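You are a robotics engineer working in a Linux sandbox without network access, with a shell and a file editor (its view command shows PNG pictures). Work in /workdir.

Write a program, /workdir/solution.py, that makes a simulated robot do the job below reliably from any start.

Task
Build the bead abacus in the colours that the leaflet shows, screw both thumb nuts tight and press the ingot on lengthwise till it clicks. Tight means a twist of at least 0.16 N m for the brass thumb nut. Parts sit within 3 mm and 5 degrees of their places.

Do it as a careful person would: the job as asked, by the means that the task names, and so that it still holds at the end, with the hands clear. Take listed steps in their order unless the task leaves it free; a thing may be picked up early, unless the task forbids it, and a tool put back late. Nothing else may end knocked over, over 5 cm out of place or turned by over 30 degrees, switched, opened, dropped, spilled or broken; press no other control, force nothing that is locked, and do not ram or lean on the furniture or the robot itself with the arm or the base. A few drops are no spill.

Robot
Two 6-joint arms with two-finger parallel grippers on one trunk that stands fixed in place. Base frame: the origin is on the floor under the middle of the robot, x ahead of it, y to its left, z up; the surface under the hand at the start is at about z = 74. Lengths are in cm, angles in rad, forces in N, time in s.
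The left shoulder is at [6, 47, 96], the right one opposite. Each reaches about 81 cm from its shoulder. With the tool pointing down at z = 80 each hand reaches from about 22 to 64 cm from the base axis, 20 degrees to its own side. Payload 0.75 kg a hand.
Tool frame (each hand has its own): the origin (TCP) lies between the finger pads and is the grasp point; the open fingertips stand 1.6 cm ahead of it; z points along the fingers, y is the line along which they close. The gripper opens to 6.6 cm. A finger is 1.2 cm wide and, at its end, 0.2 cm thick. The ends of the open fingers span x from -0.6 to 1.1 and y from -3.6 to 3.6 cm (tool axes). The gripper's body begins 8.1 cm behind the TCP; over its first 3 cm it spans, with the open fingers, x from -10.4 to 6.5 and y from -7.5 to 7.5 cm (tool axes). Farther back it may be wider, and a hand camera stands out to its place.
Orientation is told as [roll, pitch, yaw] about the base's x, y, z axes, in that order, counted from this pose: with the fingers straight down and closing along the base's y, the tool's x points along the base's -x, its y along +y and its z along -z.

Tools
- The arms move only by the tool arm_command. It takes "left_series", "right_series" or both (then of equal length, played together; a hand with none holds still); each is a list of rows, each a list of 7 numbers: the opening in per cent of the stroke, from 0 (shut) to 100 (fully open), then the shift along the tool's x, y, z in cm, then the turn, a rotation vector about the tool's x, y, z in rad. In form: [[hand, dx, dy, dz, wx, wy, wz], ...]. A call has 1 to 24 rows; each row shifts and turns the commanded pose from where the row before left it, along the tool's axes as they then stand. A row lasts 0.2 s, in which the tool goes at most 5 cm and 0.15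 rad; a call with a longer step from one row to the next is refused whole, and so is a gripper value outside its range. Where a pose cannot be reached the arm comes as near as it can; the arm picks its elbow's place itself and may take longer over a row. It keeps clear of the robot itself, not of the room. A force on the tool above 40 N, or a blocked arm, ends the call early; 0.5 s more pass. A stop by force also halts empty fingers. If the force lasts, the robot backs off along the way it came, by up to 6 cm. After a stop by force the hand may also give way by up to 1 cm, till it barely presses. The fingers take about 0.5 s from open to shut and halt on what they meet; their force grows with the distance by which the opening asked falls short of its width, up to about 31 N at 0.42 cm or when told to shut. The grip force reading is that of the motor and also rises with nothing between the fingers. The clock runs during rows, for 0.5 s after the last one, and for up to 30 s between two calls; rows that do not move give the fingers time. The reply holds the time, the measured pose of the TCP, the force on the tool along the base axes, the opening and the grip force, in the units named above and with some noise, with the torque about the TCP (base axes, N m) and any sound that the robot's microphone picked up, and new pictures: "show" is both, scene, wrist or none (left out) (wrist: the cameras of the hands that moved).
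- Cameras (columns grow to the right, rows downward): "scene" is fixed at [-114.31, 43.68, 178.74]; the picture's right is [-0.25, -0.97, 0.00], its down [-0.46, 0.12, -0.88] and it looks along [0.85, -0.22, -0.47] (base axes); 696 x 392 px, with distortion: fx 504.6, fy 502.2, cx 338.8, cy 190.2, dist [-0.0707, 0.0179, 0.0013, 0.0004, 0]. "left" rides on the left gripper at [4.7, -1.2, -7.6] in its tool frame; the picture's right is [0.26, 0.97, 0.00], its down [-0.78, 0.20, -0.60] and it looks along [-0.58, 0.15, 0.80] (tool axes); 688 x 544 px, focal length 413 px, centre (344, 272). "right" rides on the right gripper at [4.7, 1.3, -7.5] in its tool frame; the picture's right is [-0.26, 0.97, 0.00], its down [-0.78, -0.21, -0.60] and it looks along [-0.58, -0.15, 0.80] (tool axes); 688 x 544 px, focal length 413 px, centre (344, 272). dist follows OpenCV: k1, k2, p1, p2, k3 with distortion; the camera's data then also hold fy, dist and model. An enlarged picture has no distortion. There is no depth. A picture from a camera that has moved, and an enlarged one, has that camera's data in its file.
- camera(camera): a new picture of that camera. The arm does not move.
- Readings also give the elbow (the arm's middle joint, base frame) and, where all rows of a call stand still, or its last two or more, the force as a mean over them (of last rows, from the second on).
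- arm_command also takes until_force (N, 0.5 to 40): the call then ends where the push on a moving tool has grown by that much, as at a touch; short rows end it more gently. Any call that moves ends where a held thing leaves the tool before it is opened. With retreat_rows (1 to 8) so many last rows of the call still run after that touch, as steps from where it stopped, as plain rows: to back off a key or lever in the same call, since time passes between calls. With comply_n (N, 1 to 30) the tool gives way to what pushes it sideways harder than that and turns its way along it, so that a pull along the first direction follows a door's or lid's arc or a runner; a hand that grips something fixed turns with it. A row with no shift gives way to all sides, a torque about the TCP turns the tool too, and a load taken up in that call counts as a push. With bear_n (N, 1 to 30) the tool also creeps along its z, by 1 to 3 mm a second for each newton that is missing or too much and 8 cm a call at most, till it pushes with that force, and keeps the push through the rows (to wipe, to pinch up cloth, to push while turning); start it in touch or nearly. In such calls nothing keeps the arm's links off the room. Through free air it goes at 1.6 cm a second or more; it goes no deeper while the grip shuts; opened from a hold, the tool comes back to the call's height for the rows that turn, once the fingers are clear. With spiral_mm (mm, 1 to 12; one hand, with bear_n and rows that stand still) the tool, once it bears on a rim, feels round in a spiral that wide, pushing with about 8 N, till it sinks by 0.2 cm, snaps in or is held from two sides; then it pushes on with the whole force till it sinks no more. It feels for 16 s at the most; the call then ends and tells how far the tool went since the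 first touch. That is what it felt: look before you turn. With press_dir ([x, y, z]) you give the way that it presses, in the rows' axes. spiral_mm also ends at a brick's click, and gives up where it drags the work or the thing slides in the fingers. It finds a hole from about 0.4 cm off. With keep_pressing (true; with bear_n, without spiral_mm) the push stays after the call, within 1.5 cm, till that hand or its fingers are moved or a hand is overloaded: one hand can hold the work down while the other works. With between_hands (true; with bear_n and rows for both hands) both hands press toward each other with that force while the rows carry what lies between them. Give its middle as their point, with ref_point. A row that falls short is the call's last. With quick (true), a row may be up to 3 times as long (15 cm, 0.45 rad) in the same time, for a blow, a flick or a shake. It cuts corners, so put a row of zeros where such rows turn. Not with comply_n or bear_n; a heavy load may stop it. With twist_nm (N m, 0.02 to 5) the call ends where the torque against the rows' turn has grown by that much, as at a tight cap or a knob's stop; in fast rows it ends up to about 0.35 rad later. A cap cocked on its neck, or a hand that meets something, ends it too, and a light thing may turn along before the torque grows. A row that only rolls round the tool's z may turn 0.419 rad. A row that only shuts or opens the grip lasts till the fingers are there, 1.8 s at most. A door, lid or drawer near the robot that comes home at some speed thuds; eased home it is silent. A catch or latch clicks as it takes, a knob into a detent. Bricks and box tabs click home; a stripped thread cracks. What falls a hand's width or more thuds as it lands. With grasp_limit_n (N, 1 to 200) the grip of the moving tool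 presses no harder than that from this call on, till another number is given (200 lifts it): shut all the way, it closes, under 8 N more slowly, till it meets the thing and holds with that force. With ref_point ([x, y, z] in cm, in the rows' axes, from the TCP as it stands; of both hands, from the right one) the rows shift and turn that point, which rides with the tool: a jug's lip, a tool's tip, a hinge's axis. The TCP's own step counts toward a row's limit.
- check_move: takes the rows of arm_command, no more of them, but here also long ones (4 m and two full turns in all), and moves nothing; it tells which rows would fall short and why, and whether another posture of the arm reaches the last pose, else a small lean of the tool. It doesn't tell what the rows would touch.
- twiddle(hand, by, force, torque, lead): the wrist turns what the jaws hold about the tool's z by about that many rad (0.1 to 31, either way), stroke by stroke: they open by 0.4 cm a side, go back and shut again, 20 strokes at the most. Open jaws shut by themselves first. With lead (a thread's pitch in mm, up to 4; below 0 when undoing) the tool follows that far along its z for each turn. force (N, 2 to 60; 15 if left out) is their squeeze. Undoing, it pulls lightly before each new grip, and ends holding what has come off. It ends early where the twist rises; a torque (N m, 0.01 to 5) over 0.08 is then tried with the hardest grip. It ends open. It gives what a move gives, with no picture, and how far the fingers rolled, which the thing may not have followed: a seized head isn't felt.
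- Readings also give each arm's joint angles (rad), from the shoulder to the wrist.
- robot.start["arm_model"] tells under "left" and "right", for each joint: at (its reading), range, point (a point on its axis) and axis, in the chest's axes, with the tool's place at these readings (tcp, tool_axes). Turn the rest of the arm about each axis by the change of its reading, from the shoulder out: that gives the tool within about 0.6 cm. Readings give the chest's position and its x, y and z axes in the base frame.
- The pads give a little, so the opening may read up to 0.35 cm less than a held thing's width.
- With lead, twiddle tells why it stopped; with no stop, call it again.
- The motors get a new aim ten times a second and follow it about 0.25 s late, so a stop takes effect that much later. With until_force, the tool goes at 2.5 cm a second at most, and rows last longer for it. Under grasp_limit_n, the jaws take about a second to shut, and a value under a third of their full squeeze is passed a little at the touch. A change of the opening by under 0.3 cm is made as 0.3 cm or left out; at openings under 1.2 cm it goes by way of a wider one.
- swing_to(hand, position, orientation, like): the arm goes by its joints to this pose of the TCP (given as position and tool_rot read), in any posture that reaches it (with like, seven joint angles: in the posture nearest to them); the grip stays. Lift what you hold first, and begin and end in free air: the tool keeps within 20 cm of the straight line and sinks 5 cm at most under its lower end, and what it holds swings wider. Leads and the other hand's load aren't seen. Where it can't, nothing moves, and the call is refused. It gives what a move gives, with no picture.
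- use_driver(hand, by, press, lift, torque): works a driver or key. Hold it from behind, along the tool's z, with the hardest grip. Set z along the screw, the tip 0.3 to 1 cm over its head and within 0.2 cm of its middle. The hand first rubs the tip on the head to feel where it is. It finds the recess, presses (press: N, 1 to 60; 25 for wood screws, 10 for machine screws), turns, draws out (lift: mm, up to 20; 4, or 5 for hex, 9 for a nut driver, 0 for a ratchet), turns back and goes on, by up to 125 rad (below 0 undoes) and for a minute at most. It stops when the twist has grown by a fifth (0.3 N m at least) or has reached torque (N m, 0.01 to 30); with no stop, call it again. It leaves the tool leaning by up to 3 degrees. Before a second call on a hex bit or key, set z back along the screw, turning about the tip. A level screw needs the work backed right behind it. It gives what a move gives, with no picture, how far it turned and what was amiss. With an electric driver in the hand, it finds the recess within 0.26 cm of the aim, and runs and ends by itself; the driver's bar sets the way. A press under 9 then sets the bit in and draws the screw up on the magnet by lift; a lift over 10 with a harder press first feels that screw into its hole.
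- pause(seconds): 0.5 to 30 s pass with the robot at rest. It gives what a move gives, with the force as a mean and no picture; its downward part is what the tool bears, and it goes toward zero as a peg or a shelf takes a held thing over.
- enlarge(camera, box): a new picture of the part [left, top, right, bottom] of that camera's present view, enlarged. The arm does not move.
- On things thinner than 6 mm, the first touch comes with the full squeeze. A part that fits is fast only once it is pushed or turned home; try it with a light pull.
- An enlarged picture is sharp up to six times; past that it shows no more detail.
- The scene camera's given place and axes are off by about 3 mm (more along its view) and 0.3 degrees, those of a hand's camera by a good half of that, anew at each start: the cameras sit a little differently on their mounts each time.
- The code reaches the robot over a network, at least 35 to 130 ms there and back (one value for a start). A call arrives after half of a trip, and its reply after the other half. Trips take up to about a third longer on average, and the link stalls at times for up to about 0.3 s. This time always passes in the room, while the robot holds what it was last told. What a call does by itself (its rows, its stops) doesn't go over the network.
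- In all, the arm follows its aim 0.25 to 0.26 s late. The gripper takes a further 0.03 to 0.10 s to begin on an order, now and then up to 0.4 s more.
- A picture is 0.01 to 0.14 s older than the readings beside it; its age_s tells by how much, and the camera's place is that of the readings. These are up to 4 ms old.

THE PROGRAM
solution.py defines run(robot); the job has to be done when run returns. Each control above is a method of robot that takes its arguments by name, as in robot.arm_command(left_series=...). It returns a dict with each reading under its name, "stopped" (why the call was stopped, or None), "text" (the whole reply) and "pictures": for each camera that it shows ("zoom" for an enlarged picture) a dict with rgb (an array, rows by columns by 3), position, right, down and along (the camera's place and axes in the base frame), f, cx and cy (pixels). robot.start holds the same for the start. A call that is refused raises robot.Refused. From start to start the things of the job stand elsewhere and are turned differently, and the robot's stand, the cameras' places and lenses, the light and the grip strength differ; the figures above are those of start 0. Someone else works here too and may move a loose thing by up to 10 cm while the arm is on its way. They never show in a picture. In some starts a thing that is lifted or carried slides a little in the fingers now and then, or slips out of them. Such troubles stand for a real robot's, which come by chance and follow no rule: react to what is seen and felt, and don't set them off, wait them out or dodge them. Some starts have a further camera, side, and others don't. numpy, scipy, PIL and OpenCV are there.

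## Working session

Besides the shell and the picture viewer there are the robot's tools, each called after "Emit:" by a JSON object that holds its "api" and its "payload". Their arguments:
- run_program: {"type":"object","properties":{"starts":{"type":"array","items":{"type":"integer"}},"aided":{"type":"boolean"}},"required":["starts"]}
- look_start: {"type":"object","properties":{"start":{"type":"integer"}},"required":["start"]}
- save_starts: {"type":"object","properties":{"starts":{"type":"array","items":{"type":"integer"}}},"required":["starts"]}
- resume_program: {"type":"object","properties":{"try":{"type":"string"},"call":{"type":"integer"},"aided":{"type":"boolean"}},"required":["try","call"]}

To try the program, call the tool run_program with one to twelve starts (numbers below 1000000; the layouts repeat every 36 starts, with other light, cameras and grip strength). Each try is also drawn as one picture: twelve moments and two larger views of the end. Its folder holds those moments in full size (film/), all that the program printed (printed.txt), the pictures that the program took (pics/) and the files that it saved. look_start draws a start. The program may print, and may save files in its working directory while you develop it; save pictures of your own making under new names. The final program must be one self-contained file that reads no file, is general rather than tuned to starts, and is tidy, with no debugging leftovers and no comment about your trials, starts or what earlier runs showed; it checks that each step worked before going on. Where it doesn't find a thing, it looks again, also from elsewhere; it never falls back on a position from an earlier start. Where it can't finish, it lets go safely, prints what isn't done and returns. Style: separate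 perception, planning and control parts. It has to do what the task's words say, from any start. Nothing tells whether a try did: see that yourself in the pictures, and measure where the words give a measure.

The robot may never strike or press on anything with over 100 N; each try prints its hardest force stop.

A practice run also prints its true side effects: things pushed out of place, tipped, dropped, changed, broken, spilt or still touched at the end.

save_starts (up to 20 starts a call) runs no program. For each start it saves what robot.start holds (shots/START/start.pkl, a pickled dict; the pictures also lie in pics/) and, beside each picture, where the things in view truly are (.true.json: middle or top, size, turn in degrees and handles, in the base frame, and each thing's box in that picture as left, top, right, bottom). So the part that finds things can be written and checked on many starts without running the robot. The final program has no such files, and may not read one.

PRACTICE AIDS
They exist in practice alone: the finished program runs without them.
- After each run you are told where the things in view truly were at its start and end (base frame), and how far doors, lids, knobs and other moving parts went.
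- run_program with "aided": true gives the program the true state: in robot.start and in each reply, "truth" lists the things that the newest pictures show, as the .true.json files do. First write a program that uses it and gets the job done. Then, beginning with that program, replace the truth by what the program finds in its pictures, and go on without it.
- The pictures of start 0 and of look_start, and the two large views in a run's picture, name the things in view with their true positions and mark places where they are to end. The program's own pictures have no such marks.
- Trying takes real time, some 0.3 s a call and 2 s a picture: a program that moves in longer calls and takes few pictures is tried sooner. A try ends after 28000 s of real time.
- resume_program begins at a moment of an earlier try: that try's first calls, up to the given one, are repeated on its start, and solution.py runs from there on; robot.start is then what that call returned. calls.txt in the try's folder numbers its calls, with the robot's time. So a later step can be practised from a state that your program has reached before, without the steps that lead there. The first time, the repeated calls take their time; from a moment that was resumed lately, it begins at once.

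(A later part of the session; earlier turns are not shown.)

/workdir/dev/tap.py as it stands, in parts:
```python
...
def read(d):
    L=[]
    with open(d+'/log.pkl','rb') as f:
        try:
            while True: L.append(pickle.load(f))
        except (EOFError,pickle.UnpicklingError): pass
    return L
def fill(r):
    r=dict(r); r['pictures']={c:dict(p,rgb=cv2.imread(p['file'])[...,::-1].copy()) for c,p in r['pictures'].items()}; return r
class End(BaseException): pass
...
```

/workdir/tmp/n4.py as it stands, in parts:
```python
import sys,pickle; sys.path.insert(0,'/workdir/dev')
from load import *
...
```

```bash
cd /workdir; grep -H "NOTE" runs/*/trace.txt | cut -c1-80; python3 - <<'EOF'
import sys; sys.path.insert(0,'/workdir/dev')
from tap import *
import glob,re,collections
C=collections.Counter()
for d in sorted(glob.glob('/workdir/runs/0[23]*')):
    try: L=read(d)
    except Exception: continue
    for i,(n,k,r) in enumerate(L):
        if isinstance(r,str): C['REFUSED '+r[:200]]+=1; continue
        for l in r['text'].splitlines():
            if not re.match(r'(time_s|left_|right_|chest|heard|pic|\s*$)',l):
                key=re.sub(r'-?[\d.]+','N',l)[:300]
                if 'reach' in l: print(d,i,l, r.get('stopped'), [x for x in r if x not in('pictures','text')][-4:])
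                C[key]+=1
for k,v in C.most_common(20): print(v,k)
EOF
grep -B12 -A4 "NOTE" runs/029_start9022/trace.txt | cut -c1-150
```

```text
runs/029_start9022/trace.txt: 616 1008.3 NOTE time_s: 1008.3 / left_position: [2
runs/029_start9022/trace.txt: 617 1009.1 NOTE time_s: 1009.1 / left_position: [2
/workdir/runs/029_start9022 615 right hand out of reach, approached as far as the arm can: row 3 (row 3: the arm would meet the robot's body; short by 0.3 cm and 0.0 rad) None ["right joints allow a turn about the tool's z of", 'chest position', 'chest axes', 'head pan, tilt']
/workdir/runs/029_start9022 616 right hand out of reach, approached as far as the arm can: row 1 (row 1: the arm would meet the robot's body; short by 0.4 cm and 0.0 rad) None ["right joints allow a turn about the tool's z of", 'chest position', 'chest axes', 'head pan, tilt']
/workdir/runs/033_start0 2 every row is in reach None ['stopped', 'every row is in reach', 'truth']
/workdir/runs/033_start0 3 right hand would fall short: row 3 (row 3: the arm would meet the robot's body; short by 0.4 cm and 0.0 rad; no clear posture reaches the last pose from here) None ['stopped', 'right hand would fall short', 'truth']
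/workdir/runs/033_start0 4 every row is in reach None ['stopped', 'every row is in reach', 'truth']
/workdir/runs/033_start0 5 every row is in reach None ['stopped', 'every row is in reach', 'truth']
/workdir/runs/033_start0 6 every row is in reach None ['stopped', 'every row is in reach', 'truth']
/workdir/runs/033_start0 7 every row is in reach None ['stopped', 'every row is in reach', 'truth']
/workdir/runs/033_start0 8 every row is in reach None ['stopped', 'every row is in reach', 'truth']
/workdir/runs/033_start0 9 right hand would fall short: row 3 (row 3: the arm would meet the robot's body; short by 2.8 cm and 0.0 rad; no clear posture reaches the last pose from here) None ['stopped', 'right hand would fall short', 'truth']
/workdir/runs/033_start0 10 right hand would fall short: row 3 (row 3: the arm would meet the robot's body; short by 0.8 cm and 0.0 rad; no clear posture reaches the last pose from here; it does with the tool turned by [0.367, 0.209, -0.297] rad about the base axes) None ['stopped', 'right hand would fall short', 'truth']
/workdir/runs/033_start0 11 every row is in reach None ['stopped', 'every row is in reach', 'truth']
/workdir/runs/033_start0 12 every row is in reach None ['stopped', 'every row is in reach', 'truth']
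/workdir/runs/033_start0 13 right hand would fall short: row 3 (row 3: the arm would meet the robot's body; short by 0.5 cm and 0.0 rad; no clear posture reaches the last pose from here; it does with the tool turned by [0.035, 0.244, -0.105] rad about the base axes) None ['stopped', 'right hand would fall short', 'truth']
/workdir/runs/033_start0 14 right hand would fall short: row 3 (row 3: the arm would meet the robot's body; short by 1.3 cm and 0.0 rad; no clear posture reaches the last pose from here; it does with the tool turned by [-0.087, 0.227, -0.105] rad about the base axes) None ['stopped', 'right hand would fall short', 'truth']
/workdir/runs/033_start0 15 every row is in reach None ['stopped', 'every row is in reach', 'truth']
/workdir/runs/033_start0 16 every row is in reach None ['stopped', 'every row is in reach', 'truth']
/workdir/runs/033_start0 17 every row is in reach None ['stopped', 'every row is in reach', 'truth']
/workdir/runs/033_start0 18 right hand would fall short: row 3 (row 3: the arm would meet the robot's body; short by 0.8 cm and 0.0 rad; no clear posture reaches the last pose from here; it does with the tool turned by [-0.227, 0.14, 0.0] rad about the base axes) None ['stopped', 'right hand would fall short', 'truth']
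/workdir/runs/033_start0 19 right hand would fall short: row 3 (row 3: the arm would meet the robot's body; short by 0.5 cm and 0.0 rad; no clear posture reaches the last pose from here; it does with the tool turned by [-0.227, 0.14, 0.0] rad about the base axes) None ['stopped', 'right hand would fall short', 'truth']
/workdir/runs/033_start0 20 right hand would fall short: row 3 (row 3: the arm would meet the robot's body; short by 4.4 cm and 0.0 rad; no clear posture reaches the last pose from here) None ['stopped', 'right hand would fall short', 'truth']
/workdir/runs/033_start0 21 every row is in reach None ['stopped', 'every row is in reach', 'truth']
/workdir/runs/033_start0 22 right hand would fall short: row 3 (row 3: the arm would meet the robot's body; short by 2.3 cm and 0.0 rad; no clear posture reaches the last pose from here; it does with the tool turned by [-0.367, 0.297, -0.209] rad about the base axes) None ['stopped', 'right hand would fall short', 'truth']
/workdir/runs/033_start0 23 right hand would fall short: row 3 (row 3: the arm would meet the robot's body; short by 1.2 cm and 0.0 rad; no clear posture reaches the last pose from here; it does with the tool turned by [-0.192, 0.157, -0.105] rad about the base axes) None ['stopped', 'right hand would fall short', 'truth']
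/workdir/runs/033_start0 24 right hand would fall short: row 3 (row 3: the arm would meet the robot's body; short by 0.7 cm and 0.0 rad; no clear posture reaches the last pose from here; it does with the tool turned by [-0.192, 0.157, -0.105] rad about the base axes) None ['stopped', 'right hand would fall short', 'truth']
/workdir/runs/033_start0 25 right hand would fall short: row 3 (row 3: the arm would meet the robot's body; short by 0.5 cm and 0.0 rad; no clear posture reaches the last pose from here; it does with the tool turned by [-0.192, 0.157, -0.105] rad about the base axes) None ['stopped', 'right hand would fall short', 'truth']
/workdir/runs/033_start0 26 right hand would fall short: row 3 (row 3: the arm would meet the robot's body; short by 7.3 cm and 0.0 rad; no clear posture reaches the last pose from here) None ['stopped', 'right hand would fall short', 'truth']
/workdir/runs/033_start0 27 right hand would fall short: row 3 (row 3: the arm would meet the robot's body; short by 3.4 cm and 0.0 rad; no clear posture reaches the last pose from here; it does with the tool turned by [-0.209, 0.367, -0.297] rad about the base axes) None ['stopped', 'right hand would fall short', 'truth']
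/workdir/runs/033_start0 28 right hand would fall short: row 3 (row 3: the arm would meet the robot's body; short by 1.4 cm and 0.0 rad; no clear posture reaches the last pose from here; it does with the tool turned by [-0.105, 0.192, -0.157] rad about the base axes) None ['stopped', 'right hand would fall short', 'truth']
/workdir/runs/033_start0 29 right hand would fall short: row 3 (row 3: the arm would meet the robot's body; short by 0.4 cm and 0.0 rad; no clear posture reaches the last pose from here; it does with the tool turned by [-0.244, 0.035, -0.105] rad about the base axes) None ['stopped', 'right hand would fall short', 'truth']
/workdir/runs/033_start0 30 every row is in reach None ['stopped', 'every row is in reach', 'truth']
/workdir/runs/033_start0 31 every row is in reach None ['stopped', 'every row is in reach', 'truth']
/workdir/runs/033_start0 32 right hand would fall short: row 2, 3 (row 2: the arm would meet the robot's body; short by 6.2 cm and 0.0 rad; no clear posture reaches the last pose from here) None ['stopped', 'right hand would fall short', 'truth']
/workdir/runs/033_start0 33 right hand would fall short: row 2, 3 (row 2: the arm would meet the robot's body; short by 1.0 cm and 0.0 rad; no clear posture reaches the last pose from here; it does with the tool turned by [0.262, 0.454, 0.0] rad about the base axes) None ['stopped', 'right hand would fall short', 'truth']
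/workdir/runs/033_start0 34 right hand would fall short: row 3 (row 3: the arm would meet the robot's body; short by 6.8 cm and 0.0 rad; no clear posture reaches the last pose from here; it does with the tool turned by [0.262, 0.454, 0.0] rad about the base axes) None ['stopped', 'right hand would fall short', 'truth']
/workdir/runs/033_start0 35 right hand would fall short: row 3 (row 3: the arm would meet the robot's body; short by 5.8 cm and 0.0 rad; no clear posture reaches the last pose from here; it does with the tool turned by [0.262, 0.454, 0.0] rad about the base axes) None ['stopped', 'right hand would fall short', 'truth']
/workdir/runs/033_start0 36 right hand would fall short: row 3 (row 3: the arm would meet the robot's body; short by 5.3 cm and 0.0 rad; no clear posture reaches the last pose from here; it does with the tool turned by [-0.07, 0.471, -0.209] rad about the base axes) None ['stopped', 'right hand would fall short', 'truth']
/workdir/runs/033_start0 37 right hand would fall short: row 3 (row 3: the arm would meet the robot's body; short by 5.0 cm and 0.0 rad; no clear posture reaches the last pose from here; it does with the tool turned by [-0.07, 0.471, -0.209] rad about the base axes) None ['stopped', 'right hand would fall short', 'truth']
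/workdir/runs/033_start0 38 every row is in reach None ['stopped', 'every row is in reach', 'truth']
/workdir/runs/033_start0 39 right hand would fall short: row 3 (row 3: the arm would meet the robot's body; short by 2.8 cm and 0.0 rad; no clear posture reaches the last pose from here) None ['stopped', 'right hand would fall short', 'truth']
/workdir/runs/033_start0 40 right hand would fall short: row 3 (row 3: the arm would meet the robot's body; short by 0.8 cm and 0.0 rad; no clear posture reaches the last pose from here; it does with the tool turned by [-0.367, 0.209, 0.297] rad about the base axes) None ['stopped', 'right hand would fall short', 'truth']
/workdir/runs/033_start0 41 every row is in reach None ['stopped', 'every row is in reach', 'truth']
/workdir/runs/033_start0 42 every row is in reach None ['stopped', 'every row is in reach', 'truth']
/workdir/runs/033_start0 43 right hand would fall short: row 3 (row 3: the arm would meet the robot's body; short by 0.5 cm and 0.0 rad; no clear posture reaches the last pose from here; it does with the tool turned by [-0.192, 0.105, 0.157] rad about the base axes) None ['stopped', 'right hand would fall short', 'truth']
/workdir/runs/033_start0 44 every row is in reach None ['stopped', 'every row is in reach', 'truth']
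/workdir/runs/033_start0 45 right hand would fall short: row 3 (row 3: the arm would meet the robot's body; short by 0.9 cm and 0.0 rad; no clear posture reaches the last pose from here) None ['stopped', 'right hand would fall short', 'truth']
/workdir/runs/033_start0 46 every row is in reach None ['stopped', 'every row is in reach', 'truth']
/workdir/runs/033_start0 47 every row is in reach None ['stopped', 'every row is in reach', 'truth']
/workdir/runs/033_start0 48 right hand would fall short: row 3 (row 3: the arm would meet the robot's body; short by 0.4 cm and 0.0 rad; no clear posture reaches the last pose from here; it does with the tool turned by [0.0, 0.524, 0.0] rad about the base axes) None ['stopped', 'right hand would fall short', 'truth']
/workdir/runs/033_start0 49 every row is in reach None ['stopped', 'every row is in reach', 'truth']
/workdir/runs/033_start0 50 every row is in reach None ['stopped', 'every row is in reach', 'truth']
/workdir/runs/033_start0 51 right hand would fall short: row 3 (row 3: the arm would meet the robot's body; short by 3.5 cm and 0.0 rad; no clear posture reaches the last pose from here) None ['stopped', 'right hand would fall short', 'truth']
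/workdir/runs/033_start0 52 right hand would fall short: row 3 (row 3: the arm would meet the robot's body; short by 1.5 cm and 0.0 rad; no clear posture reaches the last pose from here) None ['stopped', 'right hand would fall short', 'truth']
/workdir/runs/033_start0 53 right hand would fall short: row 3 (row 3: the arm would meet the robot's body; short by 0.5 cm and 0.0 rad; no clear posture reaches the last pose from here; it does with the tool turned by [-0.122, 0.227, 0.0] rad about the base axes) None ['stopped', 'right hand would fall short', 'truth']
/workdir/runs/033_start0 54 every row is in reach None ['stopped', 'every row is in reach', 'truth']
/workdir/runs/033_start0 55 every row is in reach None ['stopped', 'every row is in reach', 'truth']
/workdir/runs/033_start0 56 right hand would fall short: row 3 (row 3: the arm would meet the robot's body; short by 2.0 cm and 0.0 rad; no clear posture reaches the last pose from here; it does with the tool turned by [-0.157, 0.471, -0.157] rad about the base axes) None ['stopped', 'right hand would fall short', 'truth']
/workdir/runs/033_start0 57 every row is in reach None ['stopped', 'every row is in reach', 'truth']
/workdir/runs/033_start0 58 every row is in reach None ['stopped', 'every row is in reach', 'truth']
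/workdir/runs/033_start0 59 right hand would fall short: row 3 (row 3: the arm would meet the robot's body; short by 1.0 cm and 0.0 rad; no clear posture reaches the last pose from here; it does with the tool turned by [-0.07, 0.244, -0.07] rad about the base axes) None ['stopped', 'right hand would fall short', 'truth']
/workdir/runs/033_start0 60 right hand would fall short: row 3 (row 3: the arm would meet the robot's body; short by 0.5 cm and 0.0 rad; no clear posture reaches the last pose from here; it does with the tool turned by [-0.227, 0.122, 0.0] rad about the base axes) None ['stopped', 'right hand would fall short', 'truth']
/workdir/runs/033_start0 61 every row is in reach None ['stopped', 'every row is in reach', 'truth']
/workdir/runs/033_start0 62 right hand would fall short: row 3 (row 3: the arm would meet the robot's body; short by 4.5 cm and 0.0 rad; no clear posture reaches the last pose from here) None ['stopped', 'right hand would fall short', 'truth']
/workdir/runs/033_start0 63 right hand would fall short: row 3 (row 3: the arm would meet the robot's body; short by 0.4 cm and 0.0 rad; no clear posture reaches the last pose from here; it does with the tool turned by [-0.192, 0.175, -0.07] rad about the base axes) None ['stopped', 'right hand would fall short', 'truth']
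/workdir/runs/033_start0 64 every row is in reach None ['stopped', 'every row is in reach', 'truth']
/workdir/runs/033_start0 65 every row is in reach None ['stopped', 'every row is in reach', 'truth']
/workdir/runs/033_start0 66 every row is in reach None ['stopped', 'every row is in reach', 'truth']
/workdir/runs/033_start0 67 every row is in reach None ['stopped', 'every row is in reach', 'truth']
/workdir/runs/033_start0 68 right hand would fall short: row 3 (row 3: the arm would meet the robot's body; short by 6.5 cm and 0.0 rad; no clear posture reaches the last pose from here) None ['stopped', 'right hand would fall short', 'truth']
/workdir/runs/033_start0 69 right hand would fall short: row 3 (row 3: the arm would meet the robot's body; short by 2.5 cm and 0.0 rad; no clear posture reaches the last pose from here; it does with the tool turned by [0.07, 0.244, -0.07] rad about the base axes) None ['stopped', 'right hand would fall short', 'truth']
/workdir/runs/033_start0 70 right hand would fall short: row 3 (row 3: the arm would meet the robot's body; short by 0.5 cm and 0.0 rad; no clear posture reaches the last pose from here; it does with the tool turned by [-0.244, 0.052, -0.07] rad about the base axes) None ['stopped', 'right hand would fall short', 'truth']
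< truncated lines 74-361 >
...es the last pose from here; it does with the tool turned by [-0.192, 0.105, -0.157] rad about the base axes) None ['stopped', 'right hand would fall short', 'truth']
/workdir/runs/033_start0 359 every row is in reach None ['stopped', 'every row is in reach', 'truth']
/workdir/runs/033_start0 360 right hand would fall short: row 3 (row 3: the arm would meet the robot's body; short by 0.4 cm and 0.0 rad; no clear posture reaches the last pose from here; it does with the tool turned by [-0.192, 0.105, -0.157] rad about the base axes) None ['stopped', 'right hand would fall short', 'truth']
/workdir/runs/033_start0 361 every row is in reach None ['stopped', 'every row is in reach', 'truth']
/workdir/runs/033_start0 362 every row is in reach None ['stopped', 'every row is in reach', 'truth']
/workdir/runs/033_start0 363 right hand would fall short: row 3 (row 3: the arm would meet the robot's body; short by 3.0 cm and 0.0 rad; no clear posture reaches the last pose from here) None ['stopped', 'right hand would fall short', 'truth']
/workdir/runs/033_start0 364 right hand would fall short: row 3 (row 3: the arm would meet the robot's body; short by 1.0 cm and 0.0 rad; no clear posture reaches the last pose from here; it does with the tool turned by [-0.332, 0.192, 0.349] rad about the base axes) None ['stopped', 'right hand would fall short', 'truth']
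/workdir/runs/033_start0 365 every row is in reach None ['stopped', 'every row is in reach', 'truth']
/workdir/runs/033_start0 366 right hand would fall short: row 3 (row 3: the arm would meet the robot's body; short by 0.5 cm and 0.0 rad; no clear posture reaches the last pose from here; it does with the tool turned by [-0.175, 0.105, 0.175] rad about the base axes) None ['stopped', 'right hand would fall short', 'truth']
/workdir/runs/033_start0 367 every row is in reach None ['stopped', 'every row is in reach', 'truth']
/workdir/runs/033_start0 368 every row is in reach None ['stopped', 'every row is in reach', 'truth']
/workdir/runs/033_start0 369 right hand would fall short: row 3 (row 3: the arm would meet the robot's body; short by 0.6 cm and 0.0 rad; no clear posture reaches the last pose from here; it does with the tool turned by [0.0, 0.524, 0.0] rad about the base axes) None ['stopped', 'right hand would fall short', 'truth']
/workdir/runs/033_start0 370 every row is in reach None ['stopped', 'every row is in reach', 'truth']
/workdir/runs/033_start0 371 every row is in reach None ['stopped', 'every row is in reach', 'truth']
/workdir/runs/033_start0 372 every row is in reach None ['stopped', 'every row is in reach', 'truth']
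/workdir/runs/033_start0 373 right hand would fall short: row 3 (row 3: the arm would meet the robot's body; short by 0.5 cm and 0.0 rad; no clear posture reaches the last pose from here; it does with the tool turned by [0.0, 0.524, 0.0] rad about the base axes) None ['stopped', 'right hand would fall short', 'truth']
/workdir/runs/033_start0 374 right hand would fall short: row 3 (row 3: the arm would meet the robot's body; short by 7.4 cm and 0.0 rad; no clear posture reaches the last pose from here) None ['stopped', 'right hand would fall short', 'truth']
/workdir/runs/033_start0 375 right hand would fall short: row 3 (row 3: the arm would meet the robot's body; short by 3.4 cm and 0.0 rad; no clear posture reaches the last pose from here; it does with the tool turned by [-0.192, 0.332, -0.349] rad about the base axes) None ['stopped', 'right hand would fall short', 'truth']
/workdir/runs/033_start0 376 right hand would fall short: row 3 (row 3: the arm would meet the robot's body; short by 1.4 cm and 0.0 rad; no clear posture reaches the last pose from here; it does with the tool turned by [-0.105, 0.175, -0.175] rad about the base axes) None ['stopped', 'right hand would fall short', 'truth']
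/workdir/runs/033_start0 377 right hand would fall short: row 3 (row 3: the arm would meet the robot's body; short by 0.4 cm and 0.0 rad; no clear posture reaches the last pose from here; it does with the tool turned by [-0.105, 0.175, -0.175] rad about the base axes) None ['stopped', 'right hand would fall short', 'truth']
/workdir/runs/033_start0 378 every row is in reach None ['stopped', 'every row is in reach', 'truth']
/workdir/runs/033_start0 379 every row is in reach None ['stopped', 'every row is in reach', 'truth']
/workdir/runs/033_start0 380 right hand would fall short: row 3 (row 3: the arm would meet the robot's body; short by 7.6 cm and 0.0 rad; no clear posture reaches the last pose from here) None ['stopped', 'right hand would fall short', 'truth']
/workdir/runs/033_start0 381 right hand would fall short: row 3 (row 3: the arm would meet the robot's body; short by 3.7 cm and 0.0 rad; no clear posture reaches the last pose from here; it does with the tool turned by [-0.052, 0.454, -0.244] rad about the base axes) None ['stopped', 'right hand would fall short', 'truth']
/workdir/runs/033_start0 382 right hand would fall short: row 3 (row 3: the arm would meet the robot's body; short by 1.8 cm and 0.0 rad; no clear posture reaches the last pose from here; it does with the tool turned by [-0.035, 0.227, -0.122] rad about the base axes) None ['stopped', 'right hand would fall short', 'truth']
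/workdir/runs/033_start0 383 right hand would fall short: row 3 (row 3: the arm would meet the robot's body; short by 0.8 cm and 0.0 rad; no clear posture reaches the last pose from here; it does with the tool turned by [-0.035, 0.227, -0.122] rad about the base axes) None ['stopped', 'right hand would fall short', 'truth']
/workdir/runs/033_start0 384 every row is in reach None ['stopped', 'every row is in reach', 'truth']
/workdir/runs/033_start0 385 right hand would fall short: row 3 (row 3: the arm would meet the robot's body; short by 0.5 cm and 0.0 rad; no clear posture reaches the last pose from here; it does with the tool turned by [-0.175, 0.105, -0.175] rad about the base axes) None ['stopped', 'right hand would fall short', 'truth']
/workdir/runs/033_start0 386 every row is in reach None ['stopped', 'every row is in reach', 'truth']
/workdir/runs/033_start0 387 right hand would fall short: row 3 (row 3: the arm would meet the robot's body; short by 2.7 cm and 0.0 rad; no clear posture reaches the last pose from here) None ['stopped', 'right hand would fall short', 'truth']
/workdir/runs/033_start0 388 right hand would fall short: row 3 (row 3: the arm would meet the robot's body; short by 0.7 cm and 0.0 rad; no clear posture reaches the last pose from here; it does with the tool turned by [-0.14, 0.087, 0.192] rad about the base axes) None ['stopped', 'right hand would fall short', 'truth']
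/workdir/runs/033_start0 389 every row is in reach None ['stopped', 'every row is in reach', 'truth']
/workdir/runs/033_start0 390 every row is in reach None ['stopped', 'every row is in reach', 'truth']
/workdir/runs/033_start0 391 right hand would fall short: row 3 (row 3: the arm would meet the robot's body; short by 0.5 cm and 0.0 rad; no clear posture reaches the last pose from here; it does with the tool turned by [-0.14, 0.087, 0.192] rad about the base axes) None ['stopped', 'right hand would fall short', 'truth']
/workdir/runs/033_start0 392 every row is in reach None ['stopped', 'every row is in reach', 'truth']
/workdir/runs/033_start0 393 right hand would fall short: row 3 (row 3: the arm would meet the robot's body; short by 0.4 cm and 0.0 rad; no clear posture reaches the last pose from here; it does with the tool turned by [0.0, 0.262, 0.0] rad about the base axes) None ['stopped', 'right hand would fall short', 'truth']
/workdir/runs/033_start0 394 every row is in reach None ['stopped', 'every row is in reach', 'truth']
/workdir/runs/033_start0 395 every row is in reach None ['stopped', 'every row is in reach', 'truth']
/workdir/runs/033_start0 396 every row is in reach None ['stopped', 'every row is in reach', 'truth']
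/workdir/runs/033_start0 397 every row is in reach None ['stopped', 'every row is in reach', 'truth']
/workdir/runs/033_start0 398 right hand would fall short: row 3 (row 3: the arm would meet the robot's body; short by 7.8 cm and 0.0 rad; no clear posture reaches the last pose from here) None ['stopped', 'right hand would fall short', 'truth']
/workdir/runs/033_start0 399 right hand would fall short: row 3 (row 3: the arm would meet the robot's body; short by 3.8 cm and 0.0 rad; no clear posture reaches the last pose from here; it does with the tool turned by [-0.175, 0.297, -0.401] rad about the base axes) None ['stopped', 'right hand would fall short', 'truth']
/workdir/runs/033_start0 400 right hand would fall short: row 3 (row 3: the arm would meet the robot's body; short by 1.8 cm and 0.0 rad; no clear posture reaches the last pose from here; it does with the tool turned by [-0.087, 0.14, -0.192] rad about the base axes) None ['stopped', 'right hand would fall short', 'truth']
/workdir/runs/033_start0 401 right hand would fall short: row 3 (row 3: the arm would meet the robot's body; short by 0.8 cm and 0.0 rad; no clear posture reaches the last pose from here; it does with the tool turned by [-0.087, 0.14, -0.192] rad about the base axes) None ['stopped', 'right hand would fall short', 'truth']
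/workdir/runs/033_start0 402 every row is in reach None ['stopped', 'every row is in reach', 'truth']
/workdir/runs/033_start0 403 right hand would fall short: row 3 (row 3: the arm would meet the robot's body; short by 0.5 cm and 0.0 rad; no clear posture reaches the last pose from here; it does with the tool turned by [-0.087, 0.14, -0.192] rad about the base axes) None ['stopped', 'right hand would fall short', 'truth']
/workdir/runs/033_start0 404 right hand would fall short: row 2, 3 (row 2: the arm would meet the robot's body; short by 2.3 cm and 0.0 rad; no clear posture reaches the last pose from here) None ['stopped', 'right hand would fall short', 'truth']
/workdir/runs/033_start0 405 right hand would fall short: row 3 (row 3: the arm would meet the robot's body; short by 7.0 cm and 0.0 rad; no clear posture reaches the last pose from here) None ['stopped', 'right hand would fall short', 'truth']
/workdir/runs/033_start0 406 right hand would fall short: row 3 (row 3: the arm would meet the robot's body; short by 5.0 cm and 0.0 rad; no clear posture reaches the last pose from here; it does with the tool turned by [-0.017, 0.436, -0.279] rad about the base axes) None ['stopped', 'right hand would fall short', 'truth']
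/workdir/runs/033_start0 407 right hand would fall short: row 3 (row 3: the arm would meet the robot's body; short by 4.0 cm and 0.0 rad; no clear posture reaches the last pose from here; it does with the tool turned by [0.14, 0.227, 0.0] rad about the base axes) None ['stopped', 'right hand would fall short', 'truth']
/workdir/runs/033_start0 408 right hand would fall short: row 3 (row 3: the arm would meet the robot's body; short by 3.5 cm and 0.0 rad; no clear posture reaches the last pose from here; it does with the tool turned by [-0.017, 0.227, -0.14] rad about the base axes) None ['stopped', 'right hand would fall short', 'truth']
/workdir/runs/033_start0 409 right hand would fall short: row 3 (row 3: the arm would meet the robot's body; short by 3.1 cm and 0.0 rad; no clear posture reaches the last pose from here; it does with the tool turned by [-0.017, 0.227, -0.14] rad about the base axes) None ['stopped', 'right hand would fall short', 'truth']
14024 head pan, tilt: [N, N]
10365 right joints allow a turn about the tool's z of: [N, N]
9822 left joints allow a turn about the tool's z of: [N, N]
7191 taken
604 stops so far: N, the hardest at N N
187 every row is in reach
155 right hand would fall short: row N (row N: the arm would meet the robot's body; short by N cm and N rad; no clear posture reaches the last pose from here; it does with the tool turned by [N, N, N] rad about the base axes)
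70 stopped in row N (right hand): the torque grew by the amount asked; the commanded pose is now the measured one
53 stopped in row N (left hand): the torque grew by the amount asked; the commanded pose is now the measured one
49 right hand would fall short: row N (row N: the arm would meet the robot's body; short by N cm and N rad; no clear posture reaches the last pose from here)
37 stopped in row N (right hand): the held thing left the tool; the commanded pose is now the measured one
12 right hand would fall short: row N, N, N (row N: joint N at its end (N is at the shoulder); short by N cm and N rad; no clear posture reaches the last pose from here; it does with the tool turned by [N, N, N] rad about the base axes)
7 stopped in row N (left hand): the held thing left the tool; the commanded pose is now the measured one
4 right hand would fall short: row N, N (row N: the arm would meet the robot's body; short by N cm and N rad; no clear posture reaches the last pose from here)
3 stopped in row N (left hand): the force on the tool passed its limit at N N (the readings are from after the stop); the commanded pose is now the measured one
2 right hand out of reach, approached as far as the arm can: row N (row N: the arm would meet the robot's body; short by N cm and N rad)
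1 right hand would fall short: row N, N (row N: the arm would meet the robot's body; short by N cm and N rad; no clear posture reaches the last pose from here; it does with the tool turned by [N, N, N] rad about the base axes)
 602  973.7   aim off 0.08 in 6 lean 0.5
 603  975.0   grip w 2.26
 604  983.2   TIGHTEN 0.210 True CUM 39.53 w 2.20 tw -0.30 F -0.6 z 92.74 drift [0.03 0.13 -0.01]
 608  992.9   travel [30 -45 104] err [0.1 -0.2 -0.0] 5.0s
 611  998.0   travel [26 14 102] err [-0.0 -0.1 -0.0] 2.1s
 612  998.0   foot sup 0.82 n 276 [0.17 0.04 -0.01][0.4 0.1 -1.0] 
 612  998.0   mounted nut sup 0.72 n 43 x3 [0.01 -0.05 0.07][0.0 0.0 0.0]
 612  998.0 SEEN 1 of 1 seated 1
 613 1001.6   travel [30 45 104] err [-0.7 -0.1 0.0] 3.6s
 613 1001.6 TASK right nut [20.9 -17.3] tilt 0 cost 6.5 slot [-8.3 16.6]
 614 1006.8   travel [21 -17 82] err [-0.2 -0.1 -0.1] 5.2s
 615 1006.8   part nut sup 0.91 n 57 x3 [-0.25 0.08 0.01][-0.0 0.0 0.0] 
 616 1008.3 NOTE time_s: 1008.3 / left_position: [29.03, 44.54, 103.7] / left_tool_rot: [-0.004, -0.01, -0.517] / left_wrist_force: [2.4, -0.7, 0.8] /
 617 1009.1 NOTE time_s: 1009.1 / left_position: [29.03, 44.54, 103.69] / left_tool_rot: [-0.004, -0.01, -0.517] / left_wrist_force: [1.8, -0.6, 0.5] 
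 617 1009.1 !!!! SETBACK in settle : the right hand doesn't get to where it should
 621 1019.4   travel [30 -45 104] err [0.4 0.1 2.5] 5.2s
 651 1071.0 SURVEY rounds 3 foot [29.5 2.5] 77 {'ingot': 1, 'nut': 1} mounted 18
 651 1071.0 SEEN 0 of 0 seated 0
```

```bash
cd /workdir; grep -c "takes_abacus_along" src/i_hand.py; for f in runs/0{18,24,25,29}*/trace.txt; do awk -v f=$(basename $(dirname $f)) '/TASK/{t=$0; n=0} {n++} /SETBACK/{split(t,a," "); print f, $2, a[4], a[5], "| step",n, substr($0,index($0,"SETBACK")+8,90)}' $f; done | cut -c1-150; for d in runs/026* runs/027* runs/030*; do echo "$(basename $d): $(grep Setback $d/printed.txt | cut -c10-45 | uniq -c | sed 's/  */ /g' | tr '\n' ';' | cut -c1-200)"; done
```

```text
2
018_start1 1146.4 left nut | step 34 in take_nut : the nut doesn't show on its stud
018_start1 1275.7 left nut | step 35 in take_nut : the nut doesn't show on its stud
018_start1 1335.5 left nut | step 38 in attempt : a part is missing or out of reach
018_start1 1393.5 left nut | step 40 in attempt : a part is missing or out of reach
018_start1 1453.6 left nut | step 42 in attempt : a part is missing or out of reach
018_start10 422.1 right red | step 7 in pick : the fingers didn't close on the red
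018_start10 717.2 left beam | step 8 in perform : a part slipped out of the left hand
018_start10 788.2 left beam | step 8 in perform : a part slipped out of the left hand
018_start10 1237.1 right nut | step 119 in roll : a part slipped out of the right hand
018_start10 1649.4 left nut | step 128 in screw : a part slipped out of the left hand
018_start3 1240.0 right ingot | step 31 in snap : the ingot doesn't click
018_start3 1350.0 right ingot | step 34 in attempt : a part is missing or out of reach
018_start3 1456.0 right ingot | step 36 in attempt : a part is missing or out of reach
018_start3 1508.8 right ingot | step 38 in attempt : a part is missing or out of reach
018_start3 1611.2 right ingot | step 40 in attempt : a part is missing or out of reach
018_start5 575.3 left green | step 4 in pick : the green part isn't where it was
018_start5 706.4 left beam | step 8 in pick : the beam part doesn't show between the fingers
018_start5 1200.9 right nut | step 138 in roll : a part slipped out of the right hand
018_start5 1280.7 right nut | step 11 in settle : the right hand doesn't get to where it should
018_start5 1378.3 right nut | step 11 in settle : the right hand doesn't get to where it should
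018_start5 1527.7 right nut | step 11 in settle : the right hand doesn't get to where it should
018_start5 1681.0 right nut | step 11 in settle : the right hand doesn't get to where it should
018_start7 92.1   | step 17 in attempt : the leaflet can't be read
018_start7 1122.1 right nut | step 102 in press : a part slipped out of the right hand
018_start7 1317.0 left nut | step 21 in fit : the foot isn't where it was
018_start7 1323.7 left nut | step 22 in travel : the left arm was stopped in row 11 (left hand): the force on the tool passed i
018_start7 1466.0 right ingot | step 9 in attempt : a part is missing or out of reach
018_start7 1522.8 right ingot | step 12 in attempt : a part is missing or out of reach
018_start7 1633.2 right ingot | step 14 in attempt : a part is missing or out of reach
018_start7 1689.4 right ingot | step 16 in attempt : a part is missing or out of reach
018_start8 245.5 right green | step 4 in pick : the green part isn't where it was
018_start8 1113.1 left nut | step 152 in take_nut : the nut doesn't show on its stud
018_start8 1234.4 left nut | step 18 in fit : the nut part doesn't go on its pin
018_start8 1358.4 left nut | step 26 in attempt : a part is missing or out of reach
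018_start8 1473.5 left nut | step 29 in attempt : a part is missing or out of reach
018_start8 1530.7 left nut | step 31 in attempt : a part is missing or out of reach
018_start8 1587.7 left nut | step 33 in attempt : a part is missing or out of reach
018_start8 1642.4 left nut | step 35 in attempt : a part is missing or out of reach
024_start123 1024.0 right nut | step 104 in roll : the right arm was stopped in row 9 (right hand): the torque grew by the amount a
024_start123 1025.2 right nut | step 106 in roll : the right arm was stopped in row 3 (right hand): the torque grew by the amount a
024_start123 1233.2 left nut | step 105 in roll : the left arm was stopped in row 8 (left hand): the torque grew by the amount ask
024_start123 1234.3 left nut | step 107 in roll : the left arm was stopped in row 3 (left hand): the torque grew by the amount ask
024_start125 930.1 right nut | step 98 in roll : a part slipped out of the right hand
024_start125 939.7 right nut | step 106 in take_nut : the fingers didn't close on the nut
024_start125 1105.8 right nut | step 133 in roll : the right arm was stopped in row 13 (right hand): the torque grew by the amount 
024_start125 1106.9 right nut | step 135 in roll : the right arm was stopped in row 3 (right hand): the torque grew by the amount a
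024_start125 1331.3 left nut | step 105 in roll : the left arm was stopped in row 3 (left hand): the torque grew by the amount ask
024_start125 1332.5 left nut | step 107 in roll : the left arm was stopped in row 3 (left hand): the torque grew by the amount ask
024_start127 682.8 left beam | step 4 in pick : the beam part isn't where it was
024_start127 1083.3 right nut | step 94 in roll : a part slipped out of the right hand
024_start127 1089.0 right nut | step 99 in take_nut : the nut doesn't show on its stud
024_start127 1254.5 right nut | step 126 in roll : a part slipped out of the right hand
024_start127 1265.3 right nut | step 134 in take_nut : the fingers didn't close on the nut
024_start127 1432.5 right nut | step 161 in roll : a part slipped out of the right hand
024_start127 1442.3 right nut | step 169 in take_nut : the fingers didn't close on the nut
024_start127 1635.1 right nut | step 211 in roll : a part slipped out of the right hand
024_start127 1641.6 right nut | step 216 in take_nut : the nut doesn't show on its stud
024_start127 1809.7 right nut | step 243 in roll : the right arm was stopped in row 9 (right hand): the torque grew by the amount a
024_start127 1814.7 right nut | step 245 in roll : the right arm was stopped in row 12 (right hand): the torque grew by the amount 
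024_start127 2027.4 left nut | step 101 in roll : a part slipped out of the left hand
024_start127 2040.5 left nut | step 109 in roll : a part slipped out of the left hand
024_start127 2046.9 left nut | step 114 in take_nut : the nut doesn't show on its stud
024_start127 2201.8 left nut | step 133 in roll : the left arm was stopped in row 3 (left hand): the torque grew by the amount ask
024_start127 2203.0 left nut | step 135 in roll : the left arm was stopped in row 3 (left hand): the torque grew by the amount ask
024_start128 501.2 left red | step 4 in pick : the red part isn't where it was
024_start128 594.4 left red | step 4 in pick : the red part isn't where it was
024_start128 1100.0 right nut | step 123 in roll : a part slipped out of the right hand
024_start128 1104.8 right nut | step 128 in take_nut : the nut doesn't show on its stud
024_start128 1270.9 right nut | step 155 in roll : the right arm was stopped in row 13 (right hand): the torque grew by the amount 
024_start128 1272.1 right nut | step 157 in roll : the right arm was stopped in row 3 (right hand): the torque grew by the amount a
024_start128 1474.4 left nut | step 98 in roll : a part slipped out of the left hand
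024_start128 1480.2 left nut | step 103 in take_nut : the nut doesn't show on its stud
024_start128 1626.2 left nut | step 122 in roll : the left arm was stopped in row 10 (left hand): the torque grew by the amount as
024_start128 1627.4 left nut | step 124 in roll : the left arm was stopped in row 3 (left hand): the torque grew by the amount ask
024_start129 1017.0 right nut | step 100 in roll : a part slipped out of the right hand
024_start129 1023.0 right nut | step 105 in take_nut : the nut doesn't show on its stud
024_start129 1198.3 right nut | step 134 in roll : a part slipped out of the right hand
024_start129 1208.0 right nut | step 142 in take_nut : the fingers didn't close on the nut
024_start129 1403.6 right nut | step 187 in screw : a part slipped out of the right hand
024_start129 1570.7 right nut | step 215 in roll : a part slipped out of the right hand
024_start129 1583.5 right nut | step 223 in take_nut : the fingers didn't close on the nut
024_start129 1757.4 right nut | step 250 in roll : a part slipped out of the right hand
024_start129 1768.1 right nut | step 255 in settle : the right hand doesn't get to where it should
024_start130 960.7 left nut | step 98 in roll : a part slipped out of the left hand
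024_start130 969.8 left nut | step 106 in take_nut : the fingers didn't close on the nut
024_start130 1128.6 left nut | step 134 in roll : the left arm was stopped in row 5 (left hand): the torque grew by the amount ask
024_start130 1129.7 left nut | step 136 in roll : the left arm was stopped in row 3 (left hand): the torque grew by the amount ask
024_start130 1339.1 right nut | step 105 in roll : the right arm was stopped in row 8 (right hand): the torque grew by the amount a
024_start130 1340.2 right nut | step 107 in roll : the right arm was stopped in row 3 (right hand): the torque grew by the amount a
025_start129 357.3 left red | step 4 in pick : the red part isn't where it was
025_start133 87.3   | step 17 in attempt : the leaflet can't be read
025_start133 175.5   | step 34 in attempt : the leaflet can't be read
025_start135 142.4 right foot | step 7 in perform : a part slipped out of the right hand
029_start13006 67.7 left green | step 4 in pick : the green part isn't where it was
029_start5002 100.8 left red | step 7 in pick : the fingers didn't close on the red
029_start5002 279.5 right foot | step 7 in travel : a part slipped out of the right hand
029_start7004 1142.9 right ingot | step 4 in pick : the ingot part isn't where it was
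029_start9022 1009.1 right nut | step 6 in settle : the right hand doesn't get to where it should
026_start1001: 
026_start2010: 
026_start3019:  1 the fingers didn't close on the red; 1 the right hand doesn't get to where ;
026_start4029:  1 the nut part isn't where it was;
026_start5002:  1 the fingers didn't close on the whit; 1 the nut part doesn't show between th;
026_start6012: 
027_start10031:  1 the red part isn't where it was;
027_start11018: 
027_start12027: 
027_start7004:  1 the ingot part isn't where it was; 5 the fingers didn't close on the red; 1 a part is missing or out of reach;
027_start8013:  1 the fingers didn't close on the yell;
027_start9022:  1 the right hand doesn't get to where ;
030_start18037:  2 a part slipped out of the left hand; 4 a part is missing or out of reach;
030_start22072:  1 a pose is out of the right arm's rea; 1 a part is missing or out of reach;
030_start26185:  1 the left arm was stopped in row 5 (l; 4 a part is missing or out of reach;
030_start30219:  1 a part slipped out of the left hand; 1 the beam sticks on the way down;
030_start33900:  1 the fingers didn't close on the red;
030_start37863:  5 a part is missing or out of reach;
030_start41873: 
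030_start45980:  2 a part slipped out of the left hand;
030_start49733:  1 the fingers didn't close on the gree; 2 a part slipped out of the left hand; 3 the beam part isn't where it was;
030_start53767: 
030_start57664:  1 the green part isn't where it was; 2 a part is missing or out of reach; 1 the right hand doesn't get to where ; 2 a part is missing or out of reach;
030_start61559: 
```

```bash
cd /workdir; grep -h "TASK.*\(beam\|rail\)" runs/0{18,24,25,29}*/trace.txt | awk '{print $4,$5,($(NF-2)=="slot"?"fit":"carry")}' | sort | uniq -c; grep -B8 -A2 "slipped" runs/018_start10/trace.txt | head -26 | cut -c1-150; python3 - <<'EOF'
import sys; sys.path.insert(0,'/workdir/dev')
from tap import *
L=read('/workdir/runs/018_start10')
for i,(n,k,r) in enumerate(L):
    if not isinstance(r,str) and r.get('stopped') and 'left the' in r['stopped'] and r['time_s']<800:
        for j in range(i-3,i+1):
            n,k,r=L[j]; b=[t for t in r.get('truth',[]) if 'beam' in t['name']]
            print(j,n,r.get('time_s'),r.get('left_position'),r.get('left_gripper_width'),r.get('left_grasp_force'),r.get('left_wrist_force'),len(k.get('left_series',[])),r.get('stopped','') and r['stopped'][:50],[(t['centre'],t['tilt']) for t in b])
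EOF
```

```text
      8 left beam carry
     27 left beam fit
      2 left rail fit
      2 right rail carry
     22 right rail fit
 430  705.7   travel [30 -45 104] err [-0.0 0.1 0.0] 4.5s
 430  705.7 TASK left beam [36.5 15.7] tilt 0 cost 2.0 slot [0.0 10.6]
 431  709.1   travel [37 16 82] err [0.1 -0.0 0.1] 3.4s
 432  709.1   part beam sup 1.00 n 234 [-0.01 0.18 -0.09][0.0 0.0 0.2] 
 434  712.5   settle in 1 [-0.04 -0.15 0.04]
 435  713.4   aim off 0.13 in 1 lean 0.3
 436  714.6   grip w 2.62
 437  714.6   held sup 0.98 n 217 [-0.00 0.00 2.00] d[-0.05 0.00 0.05][-0.1 -0.2 -0.1]
 438  717.2 !!!! SETBACK in perform : a part slipped out of the left hand
 442  724.7   travel [30 45 104] err [-0.1 -0.0 0.1] 3.2s
 472  774.1 SURVEY rounds 4 foot [29.4 0.3] 86 {'rail': 1, 'beam': 1, 'nut': 2, 'yellow': 3, 'ingot': 1} mounted 12
 472  774.1 TASK left beam [36.3 15.2] tilt 0 cost 2.0 slot [0.0 10.6]
 473  780.9   travel [36 15 82] err [0.0 -0.2 -0.1] 6.8s
 474  780.9   part beam sup 1.00 n 241 [0.02 0.09 -0.11][0.0 0.0 0.1] 
 476  784.4   settle in 1 [0.05 -0.03 0.02]
 476  784.4   aim off 0.05 in 0 lean 0.4
 477  785.5   grip w 2.62
 478  785.5   held sup 0.97 n 219 [-0.01 0.02 1.99] d[0.01 0.02 0.09][-0.1 -0.3 0.1]
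 479  788.2 !!!! SETBACK in perform : a part slipped out of the left hand
 483  795.7   travel [30 45 104] err [-0.2 0.1 -0.0] 3.2s
 513  843.5 SURVEY rounds 5 foot [29.3 -0.1] 86 {'rail': 1, 'beam': 1, 'yellow': 3, 'nut': 2, 'ingot': 1} mounted 12
--
 758 1226.8   roll 0.009 at -1.739 tw 0.32 F 9.8 w 2.25 [28.06 -8.86 92.20] 
 759 1227.8   roll 0.010 at -1.734 tw 0.26 F 10.2 w 2.25 [28.06 -8.86 92.20] 
 760 1228.7   roll 0.016 at -1.715 tw 0.30 F 10.7 w 2.25 [28.06 -8.87 92.19] 
 761 1229.7   roll 0.012 at -1.701 tw 0.31 F 10.6 w 2.25 [28.07 -8.88 92.19] 
434 arm_command 713.4 [36.31, 15.66, 75.93] 4.49 0.0 [-0.5, 1.0, 0.4] 2 None []
435 arm_command 714.6 [36.33, 15.78, 75.93] 2.62 29.5 [-1.0, 2.7, 0.2] 2 None []
436 camera None None None None None 0 None []
437 arm_command 717.2 [36.23, 15.71, 79.85] 0.0 20.3 [0.2, -0.9, -0.4] 9 stopped in row 9 (left hand): the held thing left  []
475 arm_command 784.4 [36.17, 15.18, 75.87] 4.49 0.0 [0.2, -0.5, 2.4] 5 None []
476 arm_command 785.5 [36.11, 15.26, 75.85] 2.62 29.1 [-2.1, 1.3, 4.5] 2 None []
477 camera None None None None None 0 None []
478 arm_command 788.2 [36.18, 15.2, 79.67] 0.0 21.1 [0.8, -1.9, 0.3] 9 stopped in row 9 (left hand): the held thing left  []
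```

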